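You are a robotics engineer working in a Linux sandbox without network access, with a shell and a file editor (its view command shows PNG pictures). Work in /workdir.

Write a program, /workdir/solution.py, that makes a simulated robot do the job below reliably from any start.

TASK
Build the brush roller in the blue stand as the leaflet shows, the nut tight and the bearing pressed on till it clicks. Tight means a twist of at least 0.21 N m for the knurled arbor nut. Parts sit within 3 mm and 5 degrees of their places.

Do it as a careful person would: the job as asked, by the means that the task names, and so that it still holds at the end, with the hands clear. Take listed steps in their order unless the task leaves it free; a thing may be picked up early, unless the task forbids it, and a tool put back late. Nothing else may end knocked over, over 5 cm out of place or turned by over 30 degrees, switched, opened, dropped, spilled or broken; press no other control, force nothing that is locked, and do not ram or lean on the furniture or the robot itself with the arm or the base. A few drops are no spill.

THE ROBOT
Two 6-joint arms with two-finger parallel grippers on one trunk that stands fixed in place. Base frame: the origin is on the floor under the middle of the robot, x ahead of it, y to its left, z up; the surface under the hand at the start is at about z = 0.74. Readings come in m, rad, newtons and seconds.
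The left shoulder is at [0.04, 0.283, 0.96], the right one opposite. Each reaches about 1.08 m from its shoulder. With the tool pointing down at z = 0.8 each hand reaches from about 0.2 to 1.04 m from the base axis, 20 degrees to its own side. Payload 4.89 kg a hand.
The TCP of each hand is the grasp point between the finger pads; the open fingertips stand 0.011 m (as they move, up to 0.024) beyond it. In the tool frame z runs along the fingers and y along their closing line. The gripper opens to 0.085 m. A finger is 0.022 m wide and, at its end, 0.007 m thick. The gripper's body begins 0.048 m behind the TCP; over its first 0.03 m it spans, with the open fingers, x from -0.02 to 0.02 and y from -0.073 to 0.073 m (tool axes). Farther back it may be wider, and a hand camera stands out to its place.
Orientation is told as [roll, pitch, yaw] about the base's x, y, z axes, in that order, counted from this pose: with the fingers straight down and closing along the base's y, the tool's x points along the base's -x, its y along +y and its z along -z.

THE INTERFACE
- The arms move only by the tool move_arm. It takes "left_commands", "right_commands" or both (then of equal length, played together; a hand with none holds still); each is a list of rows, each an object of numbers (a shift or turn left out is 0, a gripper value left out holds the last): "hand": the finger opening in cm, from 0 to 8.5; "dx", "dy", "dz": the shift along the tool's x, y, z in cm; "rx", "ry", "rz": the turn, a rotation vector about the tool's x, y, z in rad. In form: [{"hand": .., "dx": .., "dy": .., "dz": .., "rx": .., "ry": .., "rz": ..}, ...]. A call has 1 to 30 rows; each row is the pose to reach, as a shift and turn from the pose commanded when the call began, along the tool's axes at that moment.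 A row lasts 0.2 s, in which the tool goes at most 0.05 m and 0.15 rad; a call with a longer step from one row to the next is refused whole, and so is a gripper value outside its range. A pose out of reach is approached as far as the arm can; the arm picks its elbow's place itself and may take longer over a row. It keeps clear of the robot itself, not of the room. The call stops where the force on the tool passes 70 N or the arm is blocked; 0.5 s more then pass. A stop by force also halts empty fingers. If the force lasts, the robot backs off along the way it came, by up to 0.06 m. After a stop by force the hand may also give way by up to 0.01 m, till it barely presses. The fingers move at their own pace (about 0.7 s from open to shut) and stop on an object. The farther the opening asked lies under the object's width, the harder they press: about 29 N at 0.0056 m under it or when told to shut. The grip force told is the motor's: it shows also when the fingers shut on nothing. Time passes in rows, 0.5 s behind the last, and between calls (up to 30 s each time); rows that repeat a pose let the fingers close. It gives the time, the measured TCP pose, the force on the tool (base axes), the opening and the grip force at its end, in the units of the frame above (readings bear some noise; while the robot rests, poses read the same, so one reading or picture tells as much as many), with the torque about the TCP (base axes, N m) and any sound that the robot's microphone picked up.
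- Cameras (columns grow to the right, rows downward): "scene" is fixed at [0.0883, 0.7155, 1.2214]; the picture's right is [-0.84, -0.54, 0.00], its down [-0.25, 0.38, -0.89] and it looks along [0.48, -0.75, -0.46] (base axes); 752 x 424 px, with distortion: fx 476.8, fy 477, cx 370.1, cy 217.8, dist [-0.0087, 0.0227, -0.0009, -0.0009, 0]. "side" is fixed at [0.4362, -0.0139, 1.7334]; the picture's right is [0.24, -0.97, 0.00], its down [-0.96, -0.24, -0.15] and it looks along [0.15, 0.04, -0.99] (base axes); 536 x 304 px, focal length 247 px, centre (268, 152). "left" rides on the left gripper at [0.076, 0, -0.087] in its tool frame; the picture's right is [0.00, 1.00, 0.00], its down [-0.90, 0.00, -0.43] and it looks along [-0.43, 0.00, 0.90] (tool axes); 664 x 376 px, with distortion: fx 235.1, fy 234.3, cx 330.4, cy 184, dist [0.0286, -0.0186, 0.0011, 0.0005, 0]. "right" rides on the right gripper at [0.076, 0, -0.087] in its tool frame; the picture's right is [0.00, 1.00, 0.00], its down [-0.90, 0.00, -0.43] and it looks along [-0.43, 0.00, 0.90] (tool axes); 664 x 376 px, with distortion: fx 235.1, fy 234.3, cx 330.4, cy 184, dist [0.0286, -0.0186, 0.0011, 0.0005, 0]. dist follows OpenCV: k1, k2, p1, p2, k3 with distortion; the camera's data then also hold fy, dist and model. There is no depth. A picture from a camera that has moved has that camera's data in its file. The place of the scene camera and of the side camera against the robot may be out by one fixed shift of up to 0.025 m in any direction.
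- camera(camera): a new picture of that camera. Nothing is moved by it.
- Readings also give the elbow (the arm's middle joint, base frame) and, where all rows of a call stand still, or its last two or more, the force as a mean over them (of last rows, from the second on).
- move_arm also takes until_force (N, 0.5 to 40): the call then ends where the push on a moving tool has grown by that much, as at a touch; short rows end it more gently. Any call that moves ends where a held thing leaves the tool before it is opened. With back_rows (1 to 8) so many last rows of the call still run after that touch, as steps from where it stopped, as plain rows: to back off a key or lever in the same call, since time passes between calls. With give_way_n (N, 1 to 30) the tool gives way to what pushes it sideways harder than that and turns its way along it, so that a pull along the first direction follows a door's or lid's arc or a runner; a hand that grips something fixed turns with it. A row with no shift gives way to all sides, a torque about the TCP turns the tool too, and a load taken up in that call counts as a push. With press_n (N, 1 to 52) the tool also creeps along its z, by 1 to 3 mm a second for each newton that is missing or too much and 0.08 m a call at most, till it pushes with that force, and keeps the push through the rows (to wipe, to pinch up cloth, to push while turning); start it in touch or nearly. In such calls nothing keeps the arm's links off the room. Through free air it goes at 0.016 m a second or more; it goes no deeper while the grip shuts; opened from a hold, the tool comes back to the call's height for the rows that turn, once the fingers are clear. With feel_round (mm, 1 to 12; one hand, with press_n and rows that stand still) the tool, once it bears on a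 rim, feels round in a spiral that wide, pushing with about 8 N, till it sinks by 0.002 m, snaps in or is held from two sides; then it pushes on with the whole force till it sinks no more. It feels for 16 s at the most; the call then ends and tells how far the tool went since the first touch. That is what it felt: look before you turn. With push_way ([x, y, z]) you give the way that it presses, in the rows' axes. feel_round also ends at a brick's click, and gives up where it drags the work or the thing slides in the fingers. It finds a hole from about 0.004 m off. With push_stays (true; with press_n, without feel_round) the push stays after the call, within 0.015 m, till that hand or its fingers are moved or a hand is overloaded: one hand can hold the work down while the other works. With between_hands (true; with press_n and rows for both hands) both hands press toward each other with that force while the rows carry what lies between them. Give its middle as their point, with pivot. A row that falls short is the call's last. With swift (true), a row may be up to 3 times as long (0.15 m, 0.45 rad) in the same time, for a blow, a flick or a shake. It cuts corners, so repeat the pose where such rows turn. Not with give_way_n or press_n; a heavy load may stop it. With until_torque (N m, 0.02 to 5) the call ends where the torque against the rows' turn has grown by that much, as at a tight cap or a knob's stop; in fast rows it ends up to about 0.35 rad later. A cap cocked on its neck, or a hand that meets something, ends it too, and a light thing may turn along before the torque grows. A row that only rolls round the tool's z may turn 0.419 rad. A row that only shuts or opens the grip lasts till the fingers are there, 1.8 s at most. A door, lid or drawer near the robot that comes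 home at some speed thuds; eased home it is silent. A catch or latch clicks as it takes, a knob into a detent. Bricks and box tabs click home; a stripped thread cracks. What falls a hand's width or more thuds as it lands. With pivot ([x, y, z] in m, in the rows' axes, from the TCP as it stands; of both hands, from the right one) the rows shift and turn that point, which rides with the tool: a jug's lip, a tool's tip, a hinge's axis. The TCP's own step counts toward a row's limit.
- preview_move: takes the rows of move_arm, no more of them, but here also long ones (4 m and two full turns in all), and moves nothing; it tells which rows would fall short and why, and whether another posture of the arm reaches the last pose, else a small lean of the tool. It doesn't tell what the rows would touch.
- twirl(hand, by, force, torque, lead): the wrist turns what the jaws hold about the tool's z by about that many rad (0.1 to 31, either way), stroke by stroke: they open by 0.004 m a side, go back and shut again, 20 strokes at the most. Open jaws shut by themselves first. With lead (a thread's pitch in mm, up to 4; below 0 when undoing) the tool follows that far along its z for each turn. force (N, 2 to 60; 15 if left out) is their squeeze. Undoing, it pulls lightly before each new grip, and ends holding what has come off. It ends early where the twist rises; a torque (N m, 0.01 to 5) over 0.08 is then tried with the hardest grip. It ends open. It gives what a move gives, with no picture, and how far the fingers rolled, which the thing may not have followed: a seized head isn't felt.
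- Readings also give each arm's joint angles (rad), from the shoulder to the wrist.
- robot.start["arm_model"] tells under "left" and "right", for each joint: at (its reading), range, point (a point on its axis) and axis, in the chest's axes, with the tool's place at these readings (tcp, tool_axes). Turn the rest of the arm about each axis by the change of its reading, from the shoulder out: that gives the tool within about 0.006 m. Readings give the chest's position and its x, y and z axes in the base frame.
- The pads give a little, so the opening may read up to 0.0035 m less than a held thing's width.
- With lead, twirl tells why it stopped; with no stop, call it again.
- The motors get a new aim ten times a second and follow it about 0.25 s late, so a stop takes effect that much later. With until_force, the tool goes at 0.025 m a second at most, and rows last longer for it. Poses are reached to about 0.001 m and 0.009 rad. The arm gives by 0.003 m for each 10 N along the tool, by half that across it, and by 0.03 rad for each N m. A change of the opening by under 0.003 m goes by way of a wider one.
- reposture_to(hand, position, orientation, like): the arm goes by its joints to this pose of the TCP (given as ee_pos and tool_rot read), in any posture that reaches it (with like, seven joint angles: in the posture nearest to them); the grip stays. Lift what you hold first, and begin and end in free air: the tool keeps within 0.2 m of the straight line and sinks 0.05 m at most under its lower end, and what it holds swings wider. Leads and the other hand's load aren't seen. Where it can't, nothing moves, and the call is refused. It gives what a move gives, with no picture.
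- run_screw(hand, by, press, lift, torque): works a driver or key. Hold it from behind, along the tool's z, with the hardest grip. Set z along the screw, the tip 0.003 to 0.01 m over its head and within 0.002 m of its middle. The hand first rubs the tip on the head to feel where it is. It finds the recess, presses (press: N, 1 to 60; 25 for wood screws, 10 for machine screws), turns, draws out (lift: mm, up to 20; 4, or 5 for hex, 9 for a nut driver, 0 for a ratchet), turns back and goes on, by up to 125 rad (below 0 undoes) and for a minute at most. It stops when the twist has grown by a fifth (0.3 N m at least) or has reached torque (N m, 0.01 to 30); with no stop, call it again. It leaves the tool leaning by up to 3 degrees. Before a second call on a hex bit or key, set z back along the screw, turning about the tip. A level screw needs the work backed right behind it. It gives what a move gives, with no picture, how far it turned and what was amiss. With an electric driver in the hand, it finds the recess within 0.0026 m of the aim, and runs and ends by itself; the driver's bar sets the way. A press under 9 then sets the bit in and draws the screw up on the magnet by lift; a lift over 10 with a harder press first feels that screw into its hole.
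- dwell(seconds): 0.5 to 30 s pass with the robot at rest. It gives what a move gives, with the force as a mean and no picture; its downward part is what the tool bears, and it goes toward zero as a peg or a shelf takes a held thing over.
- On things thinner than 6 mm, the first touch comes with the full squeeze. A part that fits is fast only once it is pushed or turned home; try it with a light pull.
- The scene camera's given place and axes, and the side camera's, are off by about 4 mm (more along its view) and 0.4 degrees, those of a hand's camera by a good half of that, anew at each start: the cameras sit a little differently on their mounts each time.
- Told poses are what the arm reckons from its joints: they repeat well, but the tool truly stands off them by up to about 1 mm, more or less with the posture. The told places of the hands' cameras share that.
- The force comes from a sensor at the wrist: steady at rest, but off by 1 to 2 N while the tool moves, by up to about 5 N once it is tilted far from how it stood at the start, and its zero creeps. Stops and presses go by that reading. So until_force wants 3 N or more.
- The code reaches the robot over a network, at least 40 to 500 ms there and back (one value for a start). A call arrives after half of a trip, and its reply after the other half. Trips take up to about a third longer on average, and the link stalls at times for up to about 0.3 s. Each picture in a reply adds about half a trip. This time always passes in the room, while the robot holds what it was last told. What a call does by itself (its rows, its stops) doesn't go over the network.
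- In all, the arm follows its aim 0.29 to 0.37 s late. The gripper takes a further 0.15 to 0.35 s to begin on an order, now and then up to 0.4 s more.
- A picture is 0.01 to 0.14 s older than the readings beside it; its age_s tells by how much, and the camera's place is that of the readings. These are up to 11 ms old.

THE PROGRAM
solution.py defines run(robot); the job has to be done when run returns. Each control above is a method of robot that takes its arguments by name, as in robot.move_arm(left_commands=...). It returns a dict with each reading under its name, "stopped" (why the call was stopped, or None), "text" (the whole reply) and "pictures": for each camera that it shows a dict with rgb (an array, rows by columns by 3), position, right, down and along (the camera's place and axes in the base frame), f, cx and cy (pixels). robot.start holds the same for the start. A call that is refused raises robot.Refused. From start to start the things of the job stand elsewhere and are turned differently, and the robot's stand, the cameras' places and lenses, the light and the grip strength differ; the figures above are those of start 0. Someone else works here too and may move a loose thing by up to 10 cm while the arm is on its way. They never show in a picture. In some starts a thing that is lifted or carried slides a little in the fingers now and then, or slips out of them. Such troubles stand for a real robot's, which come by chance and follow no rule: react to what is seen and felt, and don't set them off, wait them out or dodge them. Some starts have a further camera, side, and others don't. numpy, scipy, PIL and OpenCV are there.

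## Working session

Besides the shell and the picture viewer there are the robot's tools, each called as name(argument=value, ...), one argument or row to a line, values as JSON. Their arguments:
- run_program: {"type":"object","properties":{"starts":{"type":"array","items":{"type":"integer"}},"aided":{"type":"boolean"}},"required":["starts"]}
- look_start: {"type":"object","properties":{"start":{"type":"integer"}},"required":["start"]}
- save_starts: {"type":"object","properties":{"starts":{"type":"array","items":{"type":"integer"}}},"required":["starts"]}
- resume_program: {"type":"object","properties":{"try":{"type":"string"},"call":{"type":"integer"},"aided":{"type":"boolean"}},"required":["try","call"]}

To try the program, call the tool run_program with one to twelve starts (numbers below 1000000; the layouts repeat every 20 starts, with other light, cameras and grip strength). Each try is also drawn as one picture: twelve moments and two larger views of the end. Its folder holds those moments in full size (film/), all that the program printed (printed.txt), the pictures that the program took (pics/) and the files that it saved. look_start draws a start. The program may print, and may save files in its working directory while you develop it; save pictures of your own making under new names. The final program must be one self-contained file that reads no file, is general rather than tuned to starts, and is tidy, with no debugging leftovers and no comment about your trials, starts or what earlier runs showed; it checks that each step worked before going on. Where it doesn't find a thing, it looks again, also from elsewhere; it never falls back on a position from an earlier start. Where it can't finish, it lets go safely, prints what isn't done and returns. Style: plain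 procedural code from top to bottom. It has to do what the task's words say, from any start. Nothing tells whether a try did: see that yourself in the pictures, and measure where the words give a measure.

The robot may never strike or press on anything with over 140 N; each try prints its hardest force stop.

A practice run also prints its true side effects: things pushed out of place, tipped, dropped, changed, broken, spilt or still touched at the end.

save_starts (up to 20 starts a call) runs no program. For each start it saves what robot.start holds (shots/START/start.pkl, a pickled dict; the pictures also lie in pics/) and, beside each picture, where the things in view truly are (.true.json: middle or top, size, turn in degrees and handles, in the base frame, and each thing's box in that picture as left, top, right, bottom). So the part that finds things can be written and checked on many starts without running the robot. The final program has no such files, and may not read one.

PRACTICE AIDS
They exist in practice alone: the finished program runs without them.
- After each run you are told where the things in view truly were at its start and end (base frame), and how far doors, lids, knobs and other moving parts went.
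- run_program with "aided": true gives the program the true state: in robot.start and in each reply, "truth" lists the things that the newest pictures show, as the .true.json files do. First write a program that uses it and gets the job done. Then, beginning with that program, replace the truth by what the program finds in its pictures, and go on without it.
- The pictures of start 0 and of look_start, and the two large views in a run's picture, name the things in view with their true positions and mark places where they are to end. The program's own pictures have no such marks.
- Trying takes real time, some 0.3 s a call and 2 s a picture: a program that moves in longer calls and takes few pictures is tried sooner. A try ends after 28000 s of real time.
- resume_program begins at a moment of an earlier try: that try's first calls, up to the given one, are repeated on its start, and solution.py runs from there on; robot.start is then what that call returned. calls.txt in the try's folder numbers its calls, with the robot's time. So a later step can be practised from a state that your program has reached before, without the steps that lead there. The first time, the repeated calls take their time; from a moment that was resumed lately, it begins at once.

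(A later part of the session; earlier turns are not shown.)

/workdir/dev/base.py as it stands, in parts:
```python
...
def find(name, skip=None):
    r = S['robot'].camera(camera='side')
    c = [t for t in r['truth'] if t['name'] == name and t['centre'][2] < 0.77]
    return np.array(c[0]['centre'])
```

```bash
cd /workdir && cat > dev/summ.py <<'EOF'
import sys,re,glob
for run in sorted(sum((glob.glob(f'/workdir/runs/{a}*') for a in sys.argv[1:]),[])):
    try: L=open(run+'/log.txt').read().split('\n')
    except Exception: continue
    n=lambda s:sum(s in l for l in L)
    print('==',run.split('/')[-1],'fetch',n(' fetch ('),'grip_part',n('grip_part ('),'F',n('grip_part -> False'),'survey',n('survey ('),'line_up',n('line_up ('),'put_back',n('put_back ('),'press',n('press_down ('),'grip_arbor',n('grip_arbor ('),'sink',n('sink_arbor ('),'feel',n("'feel_round'"),'nut',[l.split()[-1] for l in L if 'screw_nut ->' in l], 'conf',[l.split()[-1][:-1] for i,l in enumerate(L) if 'fit (arbor' in l and 'confirm_arbor ->' in L[i+1]])
    for l in L:
        if re.search(r'left the|slid|slip|thud|no longer|lost',l): print('    ',l[:60],'...',l[l.find(' w '):][:300])
EOF
python3 dev/summ.py 017
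```

```text
== 017_start72 fetch 10 grip_part 11 F 1 survey 1 line_up 10 put_back 1 press 1 grip_arbor 1 sink 1 feel 0 nut ['0.2818'] conf ['3.923', '3.72']
      328.6        #176 move_ r [ 500.7 -380.4  950.2] [-0.1 -0.4 ...  w 0.0 17.3  stopped in row 7 (right hand): the held thing left the tool; the commanded pose is now the measured one
== 017_start73 fetch 10 grip_part 10 F 0 survey 1 line_up 10 put_back 1 press 1 grip_arbor 1 sink 1 feel 0 nut ['0.3009'] conf ['3.398', '3.593']
      360.6        #189 move_ l [687.4 104.2 990.3] [ 0.2  0.3 -0 ...  w 0.0 19.7  heard: thud | stopped in row 7 (left hand): the held thing left the tool; the commanded pose is now the measured one
== 017_start74 fetch 13 grip_part 13 F 0 survey 1 line_up 13 put_back 4 press 0 grip_arbor 1 sink 1 feel 1 nut ['0.356'] conf ['4.055', '3.75']
      297.2        #168 move_ r [ 590.1 -210.   925.6] [ 0.1 -0.2 ...  w 0.0 25.0  stopped in row 7 (right hand): the held thing left the tool; the commanded pose is now the measured one
      317.3        #181 move_ r [ 590.2 -212.8  935.1] [-0.2 -0.2 ...  w 0.0 23.7  stopped in row 7 (right hand): the held thing left the tool; the commanded pose is now the measured one
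      411.4          #232 move_ r [695.6  99.2 989. ] [-0.4 -0.1  ...  w 0.0 25.1  heard: thud | stopped in row 11 (right hand): the held thing left the tool; the commanded pose is now the measured one
      596.6          #339 move_ r [830.3 -78.8 972.4] [ 0.  -0.1  ...  w 0.0 24.1  heard: thud | stopped in row 7 (right hand): the held thing left the tool; the commanded pose is now the measured one
== 017_start75 fetch 9 grip_part 9 F 0 survey 1 line_up 9 put_back 0 press 1 grip_arbor 1 sink 1 feel 0 nut ['0.2527'] conf ['3.833', '3.568']
== 017_start76 fetch 10 grip_part 11 F 1 survey 1 line_up 10 put_back 1 press 1 grip_arbor 1 sink 1 feel 0 nut ['0.3627'] conf ['3.481', '3.248']
      126.4        #74 move_ l [800.6 100.4 939.1] [-0.1  0.3 32. ...  w 0.0 24.3  stopped in row 7 (left hand): the held thing left the tool; the commanded pose is now the measured one
== 017_start77 fetch 11 grip_part 12 F 1 survey 1 line_up 11 put_back 2 press 0 grip_arbor 1 sink 1 feel 1 nut ['0.3082'] conf ['3.778', '3.291']
      259.7        #131 move_ r [655.4  16.2 988.9] [-0.3  0.1  0 ...  w 0.0 12.2  heard: thud | stopped in row 8 (right hand): the held thing left the tool; the commanded pose is now the measured one
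      676.8          #340 move_ r [ 553.9 -348.5  940.6] [-0.1  0 ...  w 0.0 15.7  stopped in row 7 (right hand): the held thing left the tool; the commanded pose is now the measured one
== 017_start78 fetch 9 grip_part 9 F 0 survey 1 line_up 9 put_back 0 press 0 grip_arbor 1 sink 1 feel 0 nut ['0.409'] conf ['3.77', '3.544']
== 017_start79 fetch 10 grip_part 10 F 0 survey 1 line_up 10 put_back 1 press 1 grip_arbor 1 sink 1 feel 0 nut ['0.412'] conf ['3.676', '3.705']
      349.1        #186 move_ l [644.1 149.9 989.9] [ 0.1  0.1 -0 ...  w 0.0 25.2  heard: thud | stopped in row 10 (left hand): the held thing left the tool; the commanded pose is now the measured one
== 017_start86 fetch 9 grip_part 9 F 0 survey 1 line_up 9 put_back 0 press 1 grip_arbor 1 sink 1 feel 0 nut ['0.3155'] conf ['3.414', '3.395']
== 017_start87 fetch 10 grip_part 11 F 1 survey 2 line_up 10 put_back 1 press 1 grip_arbor 1 sink 1 feel 0 nut ['0.4656'] conf ['2.948', '2.927']
      317.7        #173 move_ l [729.8 434.  930.9] [ 0.1 -0.1  1 ...  w 0.0 23.5  stopped in row 7 (left hand): the held thing left the tool; the commanded pose is now the measured one
== 017_start89 fetch 9 grip_part 10 F 1 survey 1 line_up 9 put_back 0 press 1 grip_arbor 1 sink 1 feel 0 nut ['0.418'] conf ['3.973', '3.759']
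== 017_start91 fetch 10 grip_part 10 F 0 survey 2 line_up 12 put_back 1 press 1 grip_arbor 1 sink 1 feel 2 nut ['0.4533'] conf ['3.745', '3.78']
```

```bash
cd /workdir && show(){ awk -v a="#$2 " -v n=$3 'index($0,a){f=1} f&&c++<n' runs/$1/log.txt | cut -c1-230; }; show 017_start73 186 32; echo; show 017_start74 230 22; echo; show 017_start79 184 22; echo; show 017_start77 129 16
```

```text
 353.4        #186 PIC left
 353.4        fit (flange [500.1 236.2 750.7]) -> ([500.4 236.6 750.7] R[0. 0. 0.] 3.134)
 353.4        unlikeness (flange [500.4 236.6 750.7]) -> 4.552
 356.1        #187 move_ l [500.1 236.7 764.7] [ 0.   0.3 -0.5] F [ 0.1 -0.6  0. ] Tz 0.01 w 40.9 24.6  
 358.4        #188 move_ l [499.  236.7 984.7] [ 0.   0.  -0.5] F [ 0.1 -0.3 -1.1] Tz 0.0 w 40.3 23.7  
 358.4      grip_part -> True
 358.4    fetch -> left
 358.4    thread_on (left flange 0.8931)
 358.4      line_up (left flange)
 360.6        #189 move_ l [687.4 104.2 990.3] [ 0.2  0.3 -0.3] F [ 0.5 -0.5 -0.7] Tz 0.01 w 0.0 19.7  heard: thud | stopped in row 7 (left hand): the held thing left the tool; the commanded pose is now the measured one
 360.6      put_back (left)
 362.4        #190 move_ l [687.  104.4 990.6] [ 0.2  0.3 -0.3] F [ 0.1 -0.2  0. ] Tz 0.01 w 56.7 0.0  
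 364.3        #191 move_ l [687.  104.4 990.6] [ 0.2  0.2 -0.3] F [ 0.3 -0.6 -0.1] Tz 0.01 w 85.3 0.1  
 364.3    thread_on -> False
 364.3    #192 PIC left
 364.3         TRUTH arbor flange [0.57, 0.187, 0.745] yaw -16.0 tilt 0 [0.74, 0.751]
 364.3    take_in () -> (flange[568.  186.  750.7]1.0 bearing[612.7   1.3 750. ]3.5)
 364.3    shows_on_arbor (left flange 0.8931)
 367.3      #193 move_ l [619.1 100.2 984.8] [ 0.  -0.1 -0.1] F [ 0.  -0.4  0.5] Tz 0.01 w 85.3 0.2  
 367.3      #194 PIC left
 367.3      fit (tip [650.1  99.7 758. ]) -> ([650.3  99.3 758. ] R[0. 0. 0.] 4.333)
 367.3      fit (flange [650.1  99.7 903.8]) -> ([650.1  99.7 901.5] R[0. 0. 0.] 3.572)
 367.3      fit (flange [650.1  99.7 914.8]) -> ([650.1  99.7 909.5] R[0. 0. 0.] 2.647)
 367.3    shows_on_arbor -> False
 367.3    fetch (flange)
 369.4      #195 move_ l [582.7 186.8 985.4] [ 0.   0.  -0.1] F [ 0.5 -0.4  0.4] Tz 0.01 w 85.3 0.0  
 369.4      #196 PIC left
 369.4      take_in () -> (flange[568.7 186.7 750.7]0.7 bearing[613.3   2.  750. ]1.5)
 371.9      #197 move_ l [568.9 186.4 985.1] [ 0.  -0.1 -0.1] F [ 0.4  0.2 -0.8] Tz 0.02 w 85.3 0.1  
 371.9      grip_part (left flange[568.7 186.7 750.7]0.7)
 371.9        clear_yaw ([568.7 186.7 764.5] 0.056) -> (0.01198 0.01989)
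 374.2        #198 move_ l [568.5 186.3 809.7] [0.1 0.3 0.9] F [-0.3 -0.4 -0.4] Tz 0.03 w 56.4 0.1  

 406.0          #230 move_ r [ 768.8 -309.5  765.1] [ 0.2 -0.2 -2.2] F [-0.2  0.2  1.2] Tz -0.02 w 32.7 31.2  
 408.2          #231 move_ r [ 769.4 -309.4  985. ] [ 0.2 -0.1 -2.2] F [-0.5 -0.8 -0.4] Tz -0.05 w 32.7 31.2  
 408.2        grip_part -> True
 408.2      fetch -> right
 408.2      thread_on (right nut 0.916)
 408.2        line_up (right nut)
 411.4          #232 move_ r [695.6  99.2 989. ] [-0.4 -0.1  0. ] F [-0.6 -0.8  0.5] Tz -0.04 w 0.0 25.1  heard: thud | stopped in row 11 (right hand): the held thing left the tool; the commanded pose is now the measured one
 411.4        put_back (right)
 413.4          #233 move_ r [695.8  98.9 988.9] [-0.4 -0.1  0. ] F [-0.6 -1.3  0.8] Tz -0.05 w 47.1 0.1  
 415.2          #234 move_ r [695.8  98.9 988.9] [-0.4 -0.1  0. ] F [-1.2 -0.9  0.5] Tz -0.05 w 85.1 0.0  
 415.2      thread_on -> False
 415.2      #235 PIC right
 415.2           TRUTH knurled arbor nut [0.72, -0.021, 0.747] yaw 63.0 tilt 0 [0.74, 0.754]
 415.2      take_in () -> (nut[721.  -21.7 754. ]0.2)
 415.2      shows_on_arbor (right nut 0.916)
 417.9        #236 move_ r [621.1  98.7 985.3] [0.1 0.1 0. ] F [-0.1 -0.6  0.7] Tz -0.03 w 85.1 0.1  
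 417.9        #237 PIC right
 417.9        fit (tip [650.9  99.6 758. ]) -> ([650.5  99.7 758. ] R[0. 0. 0.] 4.233)
 417.9        fit (nut [650.9  99.6 930. ]) -> ([650.9  99.6 926.4] R[0. 0. 0.] 2.48)
 417.9        fit (nut [650.9  99.6 941. ]) -> ([650.9  99.6 941.7] R[0. 0. 0.] 1.902)
 417.9      shows_on_arbor -> False
 417.9      fetch (nut)

 343.5        #184 move_ l [497.9 479.8 764.3] [0.  0.  2.7] F [-0.2  0.6  1.5] Tz 0.02 w 41.5 32.7  
 345.7        #185 move_ l [497.5 479.4 984.3] [-0.1  0.1  2.7] F [ 1.1  0.7 -0.3] Tz 0.0 w 41.5 32.3  
 345.7      grip_part -> True
 345.7    fetch -> left
 345.7    thread_on (left flange 0.8931)
 345.7      line_up (left flange)
 349.1        #186 move_ l [644.1 149.9 989.9] [ 0.1  0.1 -0.2] F [-0.3  0.4  0.7] Tz 0.01 w 0.0 25.2  heard: thud | stopped in row 10 (left hand): the held thing left the tool; the commanded pose is now the measured one
 349.1      put_back (left)
 350.9        #187 move_ l [644.1 149.8 989.9] [ 0.1  0.1 -0.2] F [0.  0.3 0.6] Tz 0.01 w 56.4 0.0  
 352.8        #188 move_ l [644.1 149.8 989.9] [ 0.1  0.1 -0.2] F [0.1 0.7 0.3] Tz 0.01 w 85.3 0.1  
 352.8    thread_on -> False
 352.8    #189 PIC left
 352.8         TRUTH arbor flange [0.624, 0.285, 0.748] yaw 88.0 tilt 172 [0.74, 0.757]
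 352.8    take_in () -> (bearing[592.7  16.  750. ]0.5 flange[622.7 285.7 750.7]1.3)
 352.8    shows_on_arbor (left flange 0.8931)
 355.8      #190 move_ l [569.2 150.4 985.4] [ 0.1  0.1 -0.2] F [ 1.3 -0.4  0.5] Tz 0.01 w 85.3 0.0  
 355.8      #191 PIC left
 355.8      fit (tip [599.4 150.4 758. ]) -> ([599.8 150.1 758. ] R[0. 0. 0.] 4.426)
 355.8      fit (flange [599.4 150.4 903.8]) -> ([599.4 150.4 901.5] R[0. 0. 0.] 3.861)
 355.8      fit (flange [599.4 150.4 914.8]) -> ([599.4 150.4 909.5] R[0. 0. 0.] 2.759)
 355.8    shows_on_arbor -> False
 355.8    fetch (flange)

 254.9        #129 move_ r [ 723.5 -211.9  762.7] [-0.1  0.   0.5] F [-0.6  0.   0.4] Tz -0.01 w 54.8 22.1  
 257.3        #130 move_ r [ 722.3 -211.5  984.8] [-0.1  0.   0.5] F [-0.3  0.7 -1.5] Tz 0.0 w 54.8 21.6  
 257.3      grip_part -> True
 257.3    fetch -> right
 257.3    thread_on (right brass brush 0.8404)
 257.3      line_up (right brass brush)
 259.7        #131 move_ r [655.4  16.2 988.9] [-0.3  0.1  0.2] F [-0.2 -0.8  0. ] Tz 0.0 w 0.0 12.2  heard: thud | stopped in row 8 (right hand): the held thing left the tool; the commanded pose is now the measured one
 259.7      put_back (right)
 261.9        #132 move_ r [655.3  14.6 988.7] [-0.3  0.1  0.3] F [-0.6 -0.2  0.2] Tz 0.0 w 69.6 0.0  
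 263.9        #133 move_ r [655.3  14.6 988.7] [-0.3  0.1  0.3] F [-0.3 -0.1  0. ] Tz 0.0 w 85.2 0.1  
 263.9    thread_on -> False
 263.9    #134 PIC right
 263.9         TRUTH brass wheel brush [0.699, -0.127, 0.75] yaw 83.0 tilt 0 [0.74, 0.761]
 263.9    take_in () -> (spacer[548.3 381.7 750.7]0.4 nylon brush[742.3 -38.  761. ]0.4 brass brush[ 698.7 -127.3  761. ]0.7 bearing[ 553.7 -347.7  750. ]0.9 flange[752.7  76.3 750.7]1.7)
 263.9    shows_on_arbor (right brass brush 0.8404)
 267.4      #135 move_ r [570.6  48.6 984.6] [-0.3  0.1  0.3] F [-0.3 -0.1  0.2] Tz -0.01 w 85.2 0.1  
```

```bash
cd /workdir && awk '/screw_nut \(/{f=1} f{print} /screw_nut ->/{exit}' runs/017_start75/log.txt | cut -c1-200 | tail -75
```

```text
 388.9      #229 move_ r [600.   49.9 937.6] [  -0.1    0.1 -106.9] F [ 0.7 -0.2 -0.7] Tz 0.02 w 32.4 21.3 {'until_torque': 0.1} 
 390.8      #230 move_ r [600.   49.9 937.6] [  -0.1    0.1 -106.9] F [ 1.2 -1.1 -0.9] Tz 0.0 w 44.8 0.0  
 393.8      #231 move_ r [600.1  50.  937.7] [ -0.2  -0.1 167.8] F [ 0.7 -0.6 -0.4] Tz -0.01 w 44.8 0.1  
 394.7      #232 move_ r [600.1  50.  937.6] [ -0.2  -0.1 167.6] F [ 0.8 -1.1 -0.2] Tz -0.01 w 44.8 0.0  
 396.1      #233 move_ r [600.1  50.  937.7] [ -0.2  -0.1 167.6] F [ 0.8 -1.1 -0.2] Tz -0.02 w 32.7 22.0  
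 399.2      #234 move_ r [599.9  50.2 936. ] [  -0.2    0.  -107.3] F [ 0.7 -0.1  0.3] Tz 0.01 w 32.7 21.4 {'until_torque': 0.1} 
 400.6      #235 move_ r [599.9  50.2 936. ] [  -0.2    0.  -107.3] F [ 0.7 -0.9 -0.5] Tz 0.0 w 45.1 0.1  
 403.7      #236 move_ r [600.1  49.9 935.9] [  0.1  -0.2 167.6] F [ 0.6 -0.6 -0.6] Tz 0.0 w 45.1 0.1  
 404.6      #237 move_ r [600.1  50.  936. ] [  0.   -0.2 167.4] F [ 0.8 -1.1 -0.3] Tz 0.01 w 45.1 0.1  
 406.8      #238 move_ r [600.2  50.  935.9] [ -0.1   0.  167.4] F [ 0.6 -1.3 -0.3] Tz 0.0 w 32.7 22.1  
 409.9      #239 move_ r [600.2  49.9 934.4] [  -0.1    0.2 -107.5] F [-0.8  0.1 -0.5] Tz 0.02 w 32.7 22.4 {'until_torque': 0.1} 
 411.3      #240 move_ r [600.2  50.  934.4] [   0.3   -0.1 -107.5] F [ 1.2 -0.9 -0.3] Tz 0.01 w 45.1 0.0  
 414.6      #241 move_ r [600.5  50.  933.7] [  0.1  -0.1 168.1] F [ 1.2 -1.  -0.5] Tz 0.01 w 45.1 0.1  
 415.4      #242 move_ r [600.5  49.9 933.9] [  0.1  -0.1 167.9] F [ 1.1 -0.7 -0.5] Tz 0.0 w 45.1 0.1  
 416.9      #243 move_ r [600.3  50.1 934.5] [ -0.2   0.2 167.9] F [ 1.7 -0.3 -0.3] Tz 0.01 w 32.7 21.3  
 419.9      #244 move_ r [599.8  50.3 932.9] [   0.1    0.2 -107.1] F [ 1.4  0.3 -0.7] Tz 0.0 w 32.7 22.2 {'until_torque': 0.1} 
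 421.4      #245 move_ r [600.1  49.9 932.9] [   0.1    0.2 -107. ] F [ 1.  -0.4 -0.5] Tz 0.0 w 45.1 0.1  
 424.4      #246 move_ r [600.1  49.8 932.4] [ -0.1   0.1 167.7] F [ 1.5 -1.  -0.4] Tz 0.0 w 45.1 0.2  
 425.3      #247 move_ r [600.2  49.8 932.5] [ -0.1   0.1 167.4] F [ 1.2 -1.2 -0.6] Tz 0.0 w 45.1 0.0  
 426.8      #248 move_ r [600.2  49.9 932.6] [ -0.1   0.1 167.4] F [ 1.6 -0.6 -0.3] Tz -0.01 w 32.4 22.1  
 429.8      #249 move_ r [599.9  50.3 931.2] [   0.     0.1 -107.7] F [ 1.5 -0.5 -0.5] Tz 0.03 w 32.4 21.5 {'until_torque': 0.1} 
 431.2      #250 move_ r [599.9  50.4 931.3] [   0.1    0.1 -107.7] F [ 1.9 -1.2 -0.8] Tz 0.01 w 44.8 0.0  
 434.5      #251 move_ r [600.3  50.1 931.6] [  0.1   0.1 168.2] F [ 0.9 -1.4 -0.8] Tz -0.01 w 44.8 0.2  
 435.4      #252 move_ r [600.3  50.  931.4] [  0.1   0.1 168.1] F [ 0.9 -1.1 -0.8] Tz -0.01 w 44.8 0.0  
 437.4      #253 move_ r [600.3  50.1 931.5] [  0.1   0.1 168.1] F [ 1.  -0.4 -0.5] Tz -0.01 w 32.1 21.6  
 440.8      #254 move_ r [600.   50.3 930. ] [  0.    0.1 -73.2] F [ 0.4  0.1 -0.9] Tz -0.21 w 32.1 21.7 {'until_torque': 0.1} stopped in row 12 (right hand): the torque grew by the amount asked; the 
 442.2      #255 move_ r [600.   50.3 930. ] [  0.    0.1 -72.6] F [ 1.6 -0.7 -0.9] Tz -0.01 w 45.6 0.0  
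 444.3      #256 move_ r [600.   50.3 929.9] [ 0.2  0.  87.4] F [ 1.1 -0.7 -0.1] Tz -0.02 w 45.6 0.1  
 445.2      #257 move_ r [600.   50.3 930. ] [ 0.2  0.  87.2] F [ 0.9 -0.9  0.2] Tz -0.01 w 45.6 0.1  
 447.2      #258 move_ r [600.   50.1 930.1] [ 0.2  0.  87.1] F [ 1.   0.  -0.1] Tz -0.04 w 32.7 21.7  
 448.5      #259 move_ r [600.   50.2 930.1] [ 0.2  0.  82.3] F [ 1.2 -0.3 -0.3] Tz 0.02 w 32.7 21.9  
 449.7      #260 move_ r [600.   49.3 930.1] [ 0.3  0.  77.2] F [-0.8  0.5 -0.2] Tz 0.06 w 32.4 21.1  
 451.0      #261 move_ r [599.9  49.2 930.1] [ 0.3  0.  72.2] F [ 0.  -0.8 -0.4] Tz 0.04 w 32.1 19.4  
 452.2      #262 move_ r [599.7  49.6 930.1] [ 0.3  0.  67.1] F [ 0.4 -1.2 -0.7] Tz 0.19 w 32.1 19.8  
 453.5      #263 move_ r [599.7  49.7 930.1] [ 0.2  0.  62. ] F [ 0.9 -0.5 -0.7] Tz 0.17 w 32.1 19.8  
 454.8      #264 move_ r [599.6  49.7 930. ] [ 0.2  0.  57. ] F [ 1.3 -0.6 -0.8] Tz 0.17 w 32.4 20.4  
 456.0      #265 move_ r [599.6  49.8 930. ] [ 0.2 -0.1 51.7] F [ 1.2 -1.  -0.1] Tz 0.19 w 32.7 21.5  
 457.2      #266 move_ r [599.7  49.8 930.1] [ 0.2  0.1 46.4] F [-1.1 -1.6  0. ] Tz 0.14 w 32.7 21.6  
 458.5      #267 move_ r [599.7  49.9 930. ] [ 0.2  0.  41.3] F [ 0.8 -0.3 -0.4] Tz 0.13 w 32.7 21.2  
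 459.8      #268 move_ r [599.5  49.8 930. ] [ 0.2  0.  36.1] F [ 0.3 -0.2 -0.3] Tz 0.07 w 32.4 21.7  
 461.0      #269 move_ r [599.4  49.8 930.1] [ 0.1  0.1 30.7] F [-0.1  0.8 -0.3] Tz 0.07 w 32.1 20.6  
 462.3      #270 move_ r [599.1  49.7 930.1] [ 0.2  0.2 25.8] F [-1.5 -0.5 -0.5] Tz 0.19 w 32.4 20.5  
 463.7      #271 move_ r [600.5  49.3 930. ] [ 0.2  0.2 25.2] F [ 1.1 -0.5 -0.7] Tz 0.0 w 44.8 0.1  
 465.0      #272 move_ r [600.7  49.3 929.8] [ 0.2  0.  87.7] F [ 1.2 -0.8 -0.6] Tz 0.01 w 44.8 0.1  
 465.9      #273 move_ r [599.9  50.5 929.9] [ 0.1  0.  87.5] F [ 1.4 -0.8 -0.7] Tz -0.02 w 44.8 0.1  
 467.5      #274 move_ r [599.9  50.5 929.5] [ 0.   0.  87.5] F [ 0.8 -1.4 -0.7] Tz 0.01 w 32.1 22.0  
 468.8      #275 move_ r [599.7  50.5 929.5] [ 0.  0. 83.] F [ 0.4 -0.8 -0.9] Tz 0.22 w 32.4 21.5  
 470.0      #276 move_ r [599.9  49.9 929.6] [ 0.   0.  77.6] F [ 0.5 -2.3 -0.6] Tz 0.16 w 32.7 22.3  
 472.1      #277 move_ r [599.8  50.  929.6] [ 0.1  0.  72.4] F [ 1.1 -0.2 -0.8] Tz 0.12 w 32.7 21.4  
 473.4      #278 move_ r [599.8  50.1 929.9] [ 0.1  0.  67.3] F [ 0.9 -1.  -0.7] Tz 0.11 w 32.7 22.3  
 474.6      #279 move_ r [599.8  50.1 930.1] [ 0.1  0.  62.1] F [ 1.2 -1.6 -0.9] Tz 0.03 w 32.4 22.3  
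 475.9      #280 move_ r [599.4  50.1 930.4] [-0.1 -0.3 56.9] F [ 1.3 -0.7 -0.8] Tz 0.17 w 32.1 22.4  
 477.2      #281 move_ r [599.3  50.1 930.6] [ 0.  -0.3 51.8] F [ 1.6 -1.2 -1.1] Tz 0.23 w 32.4 21.8  
 479.3      #282 move_ r [599.4  50.2 930.6] [ 0.  -0.3 46.6] F [ 0.7 -1.4  1. ] Tz 0.15 w 32.7 21.4  
 480.5      #283 move_ r [599.4  50.2 930.3] [ 0.  -0.3 41.7] F [ 0.4 -1.   1.5] Tz 0.14 w 32.7 21.3  
 481.8      #284 move_ r [599.3  50.2 930.2] [ 0.  -0.3 36.5] F [ 0.7 -0.8 -0.4] Tz 0.13 w 32.7 21.7  
 483.0      #285 move_ r [599.3  50.2 930.2] [ 0.  -0.3 31.2] F [ 0.8 -0.9 -0.5] Tz 0.08 w 32.4 22.1  
 484.3      #286 move_ r [599.3  50.2 930.3] [ 0.  -0.3 25.8] F [ 0.9 -1.  -0.5] Tz 0.05 w 32.1 22.5  
 485.7      #287 move_ r [599.3  50.2 930.3] [ 0.  -0.3 25.8] F [ 1.1 -1.1 -0.7] Tz -0.01 w 45.6 0.2  
 487.0      #288 move_ r [599.1  50.3 930.3] [-0.4 -0.1 87.6] F [ 1.  -0.6 -0.4] Tz -0.01 w 45.6 0.0  
 487.8      #289 move_ r [601.1  49.8 929.1] [ 0.   0.2 87.5] F [ 1.3 -0.9 -0.7] Tz 0.0 w 45.6 0.1  
 489.3      #290 move_ r [600.7  49.8 929.3] [ 0.1  0.2 87.5] F [-0.1 -0.7 -0.7] Tz 0.0 w 32.1 21.6  
 490.5      #291 move_ r [599.9  49.5 929.3] [ 0.2  0.3 83. ] F [-1.5 -2.9 -0.4] Tz 0.25 w 32.1 22.1  
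 491.8      #292 move_ r [600.   50.1 929. ] [ 0.1  0.2 77.9] F [-1.8 -1.8 -0.4] Tz 0.22 w 32.4 21.9  
 493.1      #293 move_ r [599.8  49.9 928.9] [ 0.  -0.1 72.3] F [-0.4 -0.3 -1.4] Tz 0.18 w 32.7 21.8  
 494.3      #294 move_ r [600.2  50.  928.9] [ 0.2 -0.1 67.4] F [-2.2 -0.2 -0.8] Tz 0.19 w 32.7 21.7  
 495.6      #295 move_ r [600.3  50.2 928.9] [ 0.2  0.2 61.8] F [-2.5 -0.1 -0.5] Tz 0.1 w 32.7 21.8  
 496.8      #296 move_ r [600.6  50.2 929. ] [ 0.3  0.3 56.6] F [-0.8 -1.1 -0.4] Tz 0.0 w 32.4 21.9  
 498.1      #297 move_ r [600.1  50.4 929. ] [-0.1  0.3 51.9] F [-1.7  0.7 -0.4] Tz 0.19 w 32.1 21.9  
 499.3      #298 move_ r [599.8  49.8 929.1] [ 0.   0.3 47. ] F [-2.   1.  -0.3] Tz 0.23 w 32.4 21.1  
 500.6      #299 move_ r [600.1  50.1 929.1] [ 0.1 -0.1 41.5] F [-1.1  1.  -0.9] Tz 0.2 w 32.7 22.1  
 501.9      #300 move_ r [599.7  49.8 929.2] [ 0.  -0.1 36.3] F [-0.9  1.7 -0.7] Tz 0.17 w 32.7 21.7  
 503.1      #301 move_ r [600.8  50.3 929.1] [ 0.2  0.  31.3] F [-1.3  0.9 -0.3] Tz 0.14 w 32.7 22.1  
 504.4      #302 move_ r [600.9  50.1 929.2] [ 0.1  0.  25.5] F [-1.3  1.1 -0.3] Tz 0.02 w 32.4 22.0  
 504.4    screw_nut -> 0.2527
```

```bash
cd /workdir && cat dev/exp_nut.py; for r in 013_start6 013_start7 014_start6; do echo == $r; grep -v "fit (" runs/$r/log.txt | cut -c1-220 | tail -70; done
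```

```text
def run(robot):
    arm = dict(robot=robot, name='right', side=-1, reply=robot.start, mount=np.zeros(6), load=None, parked=False)
    arm['place'], arm['frame'] = measured_pose(arm)
    top = np.array([0.5996, 0.1004, 0.94])
    def pic(): robot.camera(camera='right')
    def dw(s): arm['reply'] = robot.dwell(seconds=s)
    pic()
    regrip_nut(arm, top, 0.930, 1.0)
    for i in range(11):
        roll(arm, 0.06, hold=2)
    pic(); dw(3); dw(6); dw(15); pic()
    _p('SLOW')
    for i in range(3):
        roll(arm, 0.058, step=0.002); dw(3)
    pic()
    _p('RELEASE')
    set_fingers(arm, 0.045); dw(30); pic()
    set_fingers(arm, 0.0)
    _p('UNDO')
    for i in range(8):
        roll(arm, -0.03, hold=2); dw(2)
    pic()
    _p('TWIRL')
    set_fingers(arm, 0.045)
    r = robot.twirl(hand='right', by=2.0, torque=0.3, lead=2, force=15)
    _p(r['text'])
    pic()
    r = robot.twirl(hand='right', by=2.0, torque=0.45, lead=2, force=15)
    _p(r['text'])
    pic()
== 013_start6
 730.7      #403 move_ r [689.8 -93.2 985.4] [-0.1 -0.1 -0.3] F [ 0.3 -0.4 -0.7] Tz 0.01 w 46.4 0.1  
 732.0      #404 move_ r [705.5 -93.7 984.5] [-0.1  0.  -0.3] F [-0.4 -0.8 -0.1] Tz 0.01 w 85.1 0.1  
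 732.0      #405 PIC right
 732.0      take_in () -> (bearing[690.3 -93.3 750. ]2.8)
 734.6      #406 move_ r [690.6 -93.6 984.9] [-0.1 -0.1 -0.3] F [ 0.3 -0.5 -0.1] Tz 0.02 w 85.1 0.0  
 734.6      grip_part (right bearing[690.3 -93.3 750. ]2.8)
 734.6        clear_yaw ([690.3 -93.3 765.6] 0.046) -> (-0.009551 0.105)
 736.7        #407 move_ r [689.8 -92.6 810.7] [-0.1  0.  -0.3] F [ 0.1 -0.9  0.1] Tz 0.01 w 46.4 0.0  
 736.7        #408 PIC right
 736.7        unlikeness (bearing [690.  -93.1 750. ]) -> 12.87
 736.7      grip_part -> False
 739.1      #409 move_ r [690.2 -93.3 985.2] [-0.1 -0.1 -0.3] F [ 0.2 -0.8 -0.1] Tz -0.03 w 46.4 0.0  
 741.0      #410 move_ r [705.5 -93.9 985.4] [ 0.4  0.2 -0.3] F [-0.2 -0.3 -0.4] Tz -0.01 w 85.1 0.0  
 741.0      #411 PIC right
 741.0      take_in () -> (bearing[690.3 -93.3 750. ]2.3)
 743.7      #412 move_ r [690.3 -93.4 984.7] [ 0.3  0.2 -0.3] F [-0.1 -0.2  0.1] Tz 0.04 w 85.1 0.0  
 743.7      grip_part (right bearing[690.3 -93.3 750. ]2.3)
 743.7        clear_yaw ([690.3 -93.3 765.6] 0.046) -> (-0.01156 0.105)
 745.9        #413 move_ r [690.2 -93.7 811.1] [ 0.1 -0.1 -0.7] F [ 0.2 -0.5 -0.1] Tz 0.02 w 46.4 0.1  
 745.9        #414 PIC right
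 745.9        unlikeness (bearing [689.8 -93.2 750. ]) -> 12.48
 745.9      grip_part -> False
 748.2      #415 move_ r [690.2 -93.3 985.2] [ 0.2  0.  -0.7] F [ 0.   0.3 -0.6] Tz -0.02 w 46.4 0.1  
 749.5      #416 move_ r [706.1 -93.2 984.8] [ 0.2  0.1 -0.2] F [-0.1 -0.7  0. ] Tz 0.01 w 85.1 0.0  
 749.5      #417 PIC right
 749.5      take_in () -> (bearing[690.  -93.3 750. ]3.0)
 752.2      #418 move_ r [689.9 -93.6 985.1] [ 0.2  0.  -0.2] F [ 0.7 -0.3 -0.4] Tz 0.01 w 85.1 0.0  
 752.2      grip_part (right bearing[690.  -93.3 750. ]3.0)
 752.2        clear_yaw ([690.  -93.3 765.6] 0.046) -> (-0.01153 0.1049)
 754.4        #419 move_ r [689.8 -93.4 811. ] [-0.2  0.  -0.5] F [ 0.3 -0.5  0. ] Tz 0.02 w 46.4 0.1  
 754.4        #420 PIC right
 754.4        unlikeness (bearing [689.9 -93.3 750. ]) -> 12.51
 754.4      grip_part -> False
 756.8      #421 move_ r [690.  -93.4 985.1] [-0.2 -0.1 -0.5] F [-0.1 -0.5 -0.9] Tz 0.0 w 46.4 0.2  
 758.2      #422 move_ r [705.4 -93.6 985.3] [-0.2  0.   0. ] F [-0.3 -0.1 -0.5] Tz -0.01 w 85.1 0.1  
 758.2      #423 PIC right
 758.2      take_in () -> (bearing[690.3 -93.3 750. ]2.9)
 760.8      #424 move_ r [690.3 -93.9 984.8] [-0.2 -0.1  0. ] F [ 0.3 -0.5 -0.3] Tz 0.01 w 85.1 0.1  
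 760.8      grip_part (right bearing[690.3 -93.3 750. ]2.9)
 760.8        clear_yaw ([690.3 -93.3 765.6] 0.046) -> (-0.012 0.105)
 763.2        #425 move_ r [689.9 -93.  810.2] [-0.1  0.1 -0.4] F [ 0.  -0.4 -0.2] Tz 0.01 w 46.4 0.0  
 763.2        #426 PIC right
 763.2        unlikeness (bearing [690.  -93.4 750. ]) -> 12.58
 763.2      grip_part -> False
 765.6      #427 move_ r [689.8 -93.  985.2] [-0.1  0.  -0.4] F [ 0.1 -0.5 -0.7] Tz -0.01 w 46.4 0.1  
 767.0      #428 move_ r [705.6 -93.5 984.7] [-0.1  0.1  0.1] F [-0.1 -0.5 -0.4] Tz 0.0 w 85.1 0.0  
 767.0      #429 PIC right
 767.0      take_in () -> (bearing[690.3 -93.3 750. ]2.9)
 769.6      #430 move_ r [690.5 -93.9 985.1] [-0.1  0.   0.1] F [ 0.5  0.1 -0.4] Tz 0.01 w 85.1 0.0  
 769.6      grip_part (right bearing[690.3 -93.3 750. ]2.9)
 769.6        clear_yaw ([690.3 -93.3 765.6] 0.046) -> (-0.01098 0.105)
 771.8        #431 move_ r [689.9 -92.6 810.3] [ 0.1 -0.1 -0.4] F [-0.1 -0.6 -0.6] Tz 0.0 w 46.4 0.0  
 771.8        #432 PIC right
 771.8        unlikeness (bearing [690.  -92.9 750. ]) -> 12.33
 771.8      grip_part -> False
 774.2      #433 move_ r [690.3 -93.6 985. ] [ 0.1 -0.2 -0.4] F [-0.3 -0.3 -0.6] Tz 0.0 w 46.4 0.1  
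 775.5      #434 move_ r [705.6 -92.9 985.1] [ 0.1 -0.1 -0.4] F [-0.7 -0.8 -0.3] Tz 0.03 w 85.1 0.1  
 775.5      #435 PIC right
 775.5      take_in () -> (bearing[690.3 -93.  750. ]2.6)
 778.1      #436 move_ r [690.4 -93.  985.2] [ 0.1 -0.2 -0.4] F [-0.1 -0.3 -0.2] Tz 0.01 w 85.1 0.1  
 778.1      grip_part (right bearing[690.3 -93.  750. ]2.6)
 778.1        clear_yaw ([690.3 -93.  765.6] 0.046) -> (-0.008568 0.1047)
 780.2        #437 move_ r [689.8 -92.6 810.9] [ 0.   0.1 -0.3] F [ 0.1 -0.4  0.1] Tz 0.03 w 46.4 0.0  
 780.2        #438 PIC right
 780.2        unlikeness (bearing [690. -93. 750.]) -> 12.24
 780.2      grip_part -> False
 780.2  put_back (right)
 782.4    #439 move_ r [689.8 -92.7 810.9] [ 0.   0.1 -0.3] F [ 0.2 -0.3  0. ] Tz 0.03 w 85.1 0.1  
 784.3    #440 move_ r [689.6 -93.  985.3] [ 0.   0.1 -0.3] F [-0.1 -0.7 -0.7] Tz 0.01 w 85.1 0.0  
 787.5  #441 move_ r [ 449.7 -449.9 1059.9] [ 0.1  0.1 -0.3] F [ 0.4 -0.5 -0.8] Tz 0.0 w 85.1 0.0  
== 013_start7
 587.8      #360 move_ r [ 663.6 -285.7  984.9] [0.  0.  0.1] F [-0.1 -0.3 -0.1] Tz -0.02 w 46.5 0.0  
 589.5      #361 move_ r [ 678.4 -285.9  984.8] [0.  0.  0.1] F [-0.3  0.2  0.7] Tz -0.01 w 85.1 0.0  
 589.5      #362 PIC right
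 589.5      take_in () -> (bearing[ 663.3 -285.7  750. ]2.4)
 591.5      #363 move_ r [ 663.9 -285.9  985.3] [0.  0.  0.1] F [0.5 0.2 0.3] Tz -0.01 w 85.1 0.1  
 591.5      grip_part (right bearing[ 663.3 -285.7  750. ]2.4)
 591.5        clear_yaw ([ 663.3 -285.7  765.6] 0.046) -> (-0.00098 1)
 593.5        #364 move_ r [ 663.3 -285.8  810.2] [0.  0.  0.1] F [0.2 0.1 0.8] Tz 0.0 w 46.5 0.1  
 593.5        #365 PIC right
 593.5        unlikeness (bearing [ 662.6 -285.4  750. ]) -> 11.74
 593.5      grip_part -> False
 595.4      #366 move_ r [ 662.7 -285.3  985.1] [0.  0.  0.1] F [-0.2  0.   0. ] Tz -0.02 w 46.5 0.1  
 596.5      #367 move_ r [ 678.3 -285.3  985.1] [ 0.   0.  -0.4] F [-0.3  0.   0.2] Tz -0.02 w 85.1 0.0  
 596.5      #368 PIC right
 596.5      take_in () -> (bearing[ 663.3 -285.7  750. ]2.2)
 598.5      #369 move_ r [ 663.7 -285.9  984.6] [ 0.  -0.1 -0.4] F [ 0.4 -0.1  0.7] Tz -0.01 w 85.1 0.1  
 598.5      grip_part (right bearing[ 663.3 -285.7  750. ]2.2)
 598.5        clear_yaw ([ 663.3 -285.7  765.6] 0.046) -> (0.00343 1)
 600.5        #370 move_ r [ 662.9 -285.8  810.5] [0.  0.  0.1] F [ 0.  -0.1  0.3] Tz -0.01 w 46.5 0.0  
 600.5        #371 PIC right
 600.5        unlikeness (bearing [ 662.6 -285.2  750. ]) -> 11.56
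 600.5      grip_part -> False
 602.5      #372 move_ r [ 663.4 -285.7  985. ] [ 0.  -0.1  0.1] F [ 0.   0.4 -0.5] Tz -0.02 w 46.5 0.0  
 604.1      #373 move_ r [ 678.4 -285.3  985.8] [0.  0.1 0.1] F [-0.1  0.1  0.2] Tz -0.01 w 85.1 0.1  
 604.1      #374 PIC right
 604.1      take_in () -> (bearing[ 663.  -285.7  750. ]2.1)
 606.2      #375 move_ r [ 663.3 -285.7  984.6] [0.  0.1 0. ] F [ 0.6  0.3 -0.1] Tz -0.02 w 85.1 0.1  
 606.2      grip_part (right bearing[ 663.  -285.7  750. ]2.1)
 606.2        clear_yaw ([ 663.  -285.7  765.6] 0.046) -> (0.00042 1)
 608.1        #376 move_ r [ 662.1 -286.2  810.6] [0.  0.1 0.1] F [-0.4  0.1  0.3] Tz 0.01 w 46.5 0.0  
 608.1        #377 PIC right
 608.1        unlikeness (bearing [ 662.7 -285.4  750. ]) -> 11.99
 608.1      grip_part -> False
 610.1      #378 move_ r [ 662.4 -286.   985.3] [0. 0. 0.] F [-0.5 -0.2 -0.2] Tz 0.0 w 46.5 0.1  
 611.2      #379 move_ r [ 678.6 -285.3  984.8] [0.  0.1 0. ] F [0.  0.  0.4] Tz -0.02 w 85.1 0.1  
 611.2      #380 PIC right
 611.2      take_in () -> (bearing[ 663.3 -285.7  750. ]2.2)
 613.3      #381 move_ r [ 663.3 -285.7  985.1] [0.  0.  0.1] F [0.4 0.4 0.8] Tz 0.0 w 85.1 0.0  
 613.3      grip_part (right bearing[ 663.3 -285.7  750. ]2.2)
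 613.3        clear_yaw ([ 663.3 -285.7  765.6] 0.046) -> (0.0006 1)
 615.2        #382 move_ r [ 663.5 -285.5  810.8] [0. 0. 0.] F [-0.1  0.2  0.4] Tz 0.0 w 46.5 0.1  
 615.2        #383 PIC right
 615.2        unlikeness (bearing [ 662.8 -285.3  750. ]) -> 12.98
 615.2      grip_part -> False
 617.2      #384 move_ r [ 662.8 -285.3  985.4] [0. 0. 0.] F [0.  0.2 0.2] Tz -0.04 w 46.5 0.1  
 618.9      #385 move_ r [ 678.6 -285.4  984.8] [0. 0. 0.] F [-0.2  0.3  0.5] Tz -0.01 w 85.1 0.1  
 618.9      #386 PIC right
 618.9      take_in () -> (bearing[ 663.3 -285.7  750. ]2.3)
 621.0      #387 move_ r [ 663.4 -286.   984.8] [ 0.  -0.1  0. ] F [ 0.4 -0.4 -0.2] Tz 0.01 w 85.1 0.0  
 621.0      grip_part (right bearing[ 663.3 -285.7  750. ]2.3)
 621.0        clear_yaw ([ 663.3 -285.7  765.6] 0.046) -> (0 1)
 622.9        #388 move_ r [ 662.9 -285.4  810.3] [0. 0. 0.] F [-0.1 -0.1  1.1] Tz 0.01 w 46.5 0.0  
 622.9        #389 PIC right
 622.9        unlikeness (bearing [ 662.6 -285.3  750. ]) -> 11.67
 622.9      grip_part -> False
 624.9      #390 move_ r [ 663.5 -285.6  985.1] [ 0.  -0.1  0. ] F [ 0.2 -0.3  0.1] Tz -0.01 w 46.5 0.0  
 626.0      #391 move_ r [ 678.6 -286.2  985. ] [0. 0. 0.] F [-0.2 -0.1  0.4] Tz -0.02 w 85.1 0.0  
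 626.0      #392 PIC right
 626.0      take_in () -> (bearing[ 663.7 -285.7  750. ]2.0)
 628.1      #393 move_ r [ 663.8 -284.8  985.5] [ 0.  -0.1  0. ] F [0.2 0.3 0. ] Tz 0.02 w 85.1 0.2  
 628.1      grip_part (right bearing[ 663.7 -285.7  750. ]2.0)
 628.1        clear_yaw ([ 663.7 -285.7  765.6] 0.046) -> (0.002 1)
 630.1        #394 move_ r [ 663.3 -285.8  810.7] [0.  0.2 0. ] F [-0.3  0.5  0.6] Tz -0.01 w 46.5 0.0  
 630.1        #395 PIC right
 630.1        unlikeness (bearing [ 662.6 -285.4  750. ]) -> 12.5
 630.1      grip_part -> False
 630.1  put_back (right)
 631.9    #396 move_ r [ 663.4 -285.8  810.8] [0.  0.2 0. ] F [-0.1  0.4  0.4] Tz 0.0 w 85.1 0.0  
 633.6    #397 move_ r [ 662.7 -285.9  984.5] [0.  0.2 0. ] F [-0.5  0.2  0.3] Tz -0.02 w 85.1 0.1  
 635.9  #398 move_ r [ 450.5 -449.5 1060.9] [0.  0.1 0. ] F [0.2 0.5 0.2] Tz -0.03 w 85.1 0.0  
== 014_start6
 633.8  #35 move_ r [600.1 100.1 930.4] [-0.1  0.1 46.7] F [ 0.4 -0.1 -0.5] Tz -0.05 w 32.0 32.7  
 636.6  #36 dwell r [600.1 100.1 930.4] [-0.1  0.1 46.7] F [ 0.3 -0.2 -0.7] Tz -0.02 w 32.0 33.0 {'seconds': 2} 
 638.1  #37 move_ r [600.  100.1 930.4] [-0.1  0.1 48.1] F [ 0.1 -0.2 -0.1] Tz -0.04 w 32.0 32.9  
 640.9  #38 dwell r [600.1 100.1 930.4] [-0.1  0.1 48.2] F [ 0.  -0.3 -0.1] Tz -0.02 w 32.0 32.8 {'seconds': 2} 
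 642.4  #39 move_ r [600.1 100.2 930.4] [-0.1  0.1 50. ] F [ 0.2 -0.3 -0.5] Tz -0.18 w 32.0 32.5  
 645.2  #40 dwell r [600.1 100.2 930.4] [-0.1  0.1 50.2] F [ 0.  -0.1 -0.3] Tz -0.07 w 32.0 32.9 {'seconds': 2} 
 646.7  #41 move_ r [600.1 100.2 930.4] [-0.1  0.1 51.4] F [ 0.  -0.3 -0.4] Tz -0.17 w 32.0 32.5  
 649.4  #42 dwell r [600.1 100.2 930.4] [-0.1  0.1 51.6] F [-0.1 -0.6  0. ] Tz -0.04 w 32.0 32.5 {'seconds': 2} 
 651.0  #43 move_ r [600.1 100.2 930.4] [-0.1  0.1 53.3] F [-0.2 -0.5 -0.4] Tz -0.19 w 32.0 32.4  
 653.7  #44 dwell r [600.1 100.2 930.4] [-0.1  0.1 53.5] F [ 0.  -0.4 -0.6] Tz -0.03 w 32.0 33.1 {'seconds': 2} 
 655.2  #45 move_ r [600.1 100.2 930.4] [-0.1  0.1 54.9] F [ 0.  -0.3 -0.5] Tz -0.22 w 32.0 32.5  
 658.0  #46 dwell r [600.1 100.2 930.4] [-0.1  0.1 55.2] F [ 0.  -0.1 -0.2] Tz -0.05 w 32.0 32.7 {'seconds': 2} 
 659.5  #47 move_ r [600.1 100.2 930.4] [-0.1  0.1 56.7] F [ 0.1 -0.3 -0.4] Tz -0.2 w 32.0 32.9  
 662.3  #48 dwell r [600.1 100.2 930.4] [-0.1  0.1 57. ] F [ 0.1 -0.4 -0.3] Tz -0.05 w 32.0 31.8 {'seconds': 2} 
 662.3  #49 PIC right
 662.3  TWIRL
 664.4  #50 move_ r [600.1 100.2 930.4] [-0.1  0.1 57. ] F [-0.1 -0.4 -0.2] Tz -0.01 w 45.2 0.0  
 677.6  #51 twirl r [600.1 100.1 930.4] [-0.1  0.  44.9] F [-0.3 -0.4 -0.6] Tz -0.01 w 48.4 0.1 {'hand': 'right', 'by': 2.0, 'torque': 0.3, 'lead': 2, 'force': 15} fingers rolled: 0.017 | strokes: 2 | stopped: the twist 
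 677.6  time: 677.6
left_ee_pos: [0.4504, 0.45, 1.0598]
left_tool_rot: [0.0, -0.002, -0.002]
left_contact_force: [0.0, -0.7, 0.0]
left_mean force: [0.36, -0.69, 0.01]
left_ft_torque: [0.1, -0.01, 0.0]
left_gripper_width: 0.0851
left_gripper_force: 0.1
left_joint angles: [-0.426, -0.284, 0.0, 2.025, 1.744, 1.571, -0.429]
left_elbow: [-0.0461, 0.3638, 1.368]
right_ee_pos: [0.6001, 0.1001, 0.9304]
right_tool_rot: [-0.002, 0.0, 0.784]
right_contact_force: [-0.3, -0.4, -0.6]
right_mean force: [-0.14, -0.38, -0.75]
right_ft_torque: [0.05, -0.03, -0.01]
right_gripper_width: 0.0484
right_gripper_force: 0.1
right_joint angles: [0.588, 0.672, 0.0, 1.21, 1.881, 1.573, -0.197]
right_elbow: [0.276, -0.2682, 1.2929]
chest position: [0.0, -0.0001, 0.9599]
chest axes: [[1.0, 0.0, 0.0], [0.0, 1.0, 0.0], [0.0, 0.0, 1.0]]
fingers rolled: 0.017
strokes: 2
stopped: the twist at the wrist rose to the torque asked for
 677.6  #52 PIC right
 677.6       TRUTH steel wheel brush [0.6, 0.1, 0.819] yaw 101.0 tilt 0 [0.809, 0.83]
 693.2  #53 twirl r [600.  100.  930.5] [-0.1  0.   9.3] F [ 0.5 -0.5 -0.9] Tz 0.02 w 48.8 0.1 {'hand': 'right', 'by': 2.0, 'torque': 0.45, 'lead': 2, 'force': 15} fingers rolled: 0.471 | strokes: 2 | stopped: the twist 
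 693.2  time: 693.2
left_ee_pos: [0.4504, 0.45, 1.0598]
left_tool_rot: [0.0, -0.002, -0.002]
left_contact_force: [0.4, -0.7, 0.2]
left_mean force: [0.54, -0.63, 0.12]
left_ft_torque: [0.1, 0.04, 0.0]
left_gripper_width: 0.0851
left_gripper_force: 0.1
left_joint angles: [-0.426, -0.284, 0.0, 2.025, 1.744, 1.571, -0.429]
left_elbow: [-0.0461, 0.3638, 1.368]
right_ee_pos: [0.6, 0.1, 0.9305]
right_tool_rot: [-0.002, 0.0, 0.163]
right_contact_force: [0.5, -0.5, -0.9]
right_mean force: [0.31, -0.49, -0.66]
right_ft_torque: [0.06, 0.07, 0.02]
right_gripper_width: 0.0488
right_gripper_force: 0.1
right_joint angles: [0.588, 0.672, 0.0, 1.21, 1.881, 1.573, 0.424]
right_elbow: [0.276, -0.2682, 1.2929]
chest position: [0.0, -0.0001, 0.9599]
chest axes: [[1.0, 0.0, 0.0], [0.0, 1.0, 0.0], [0.0, 0.0, 1.0]]
fingers rolled: 0.471
strokes: 2
stopped: the twist at the wrist rose to the torque asked for
 693.2  #54 PIC right
```

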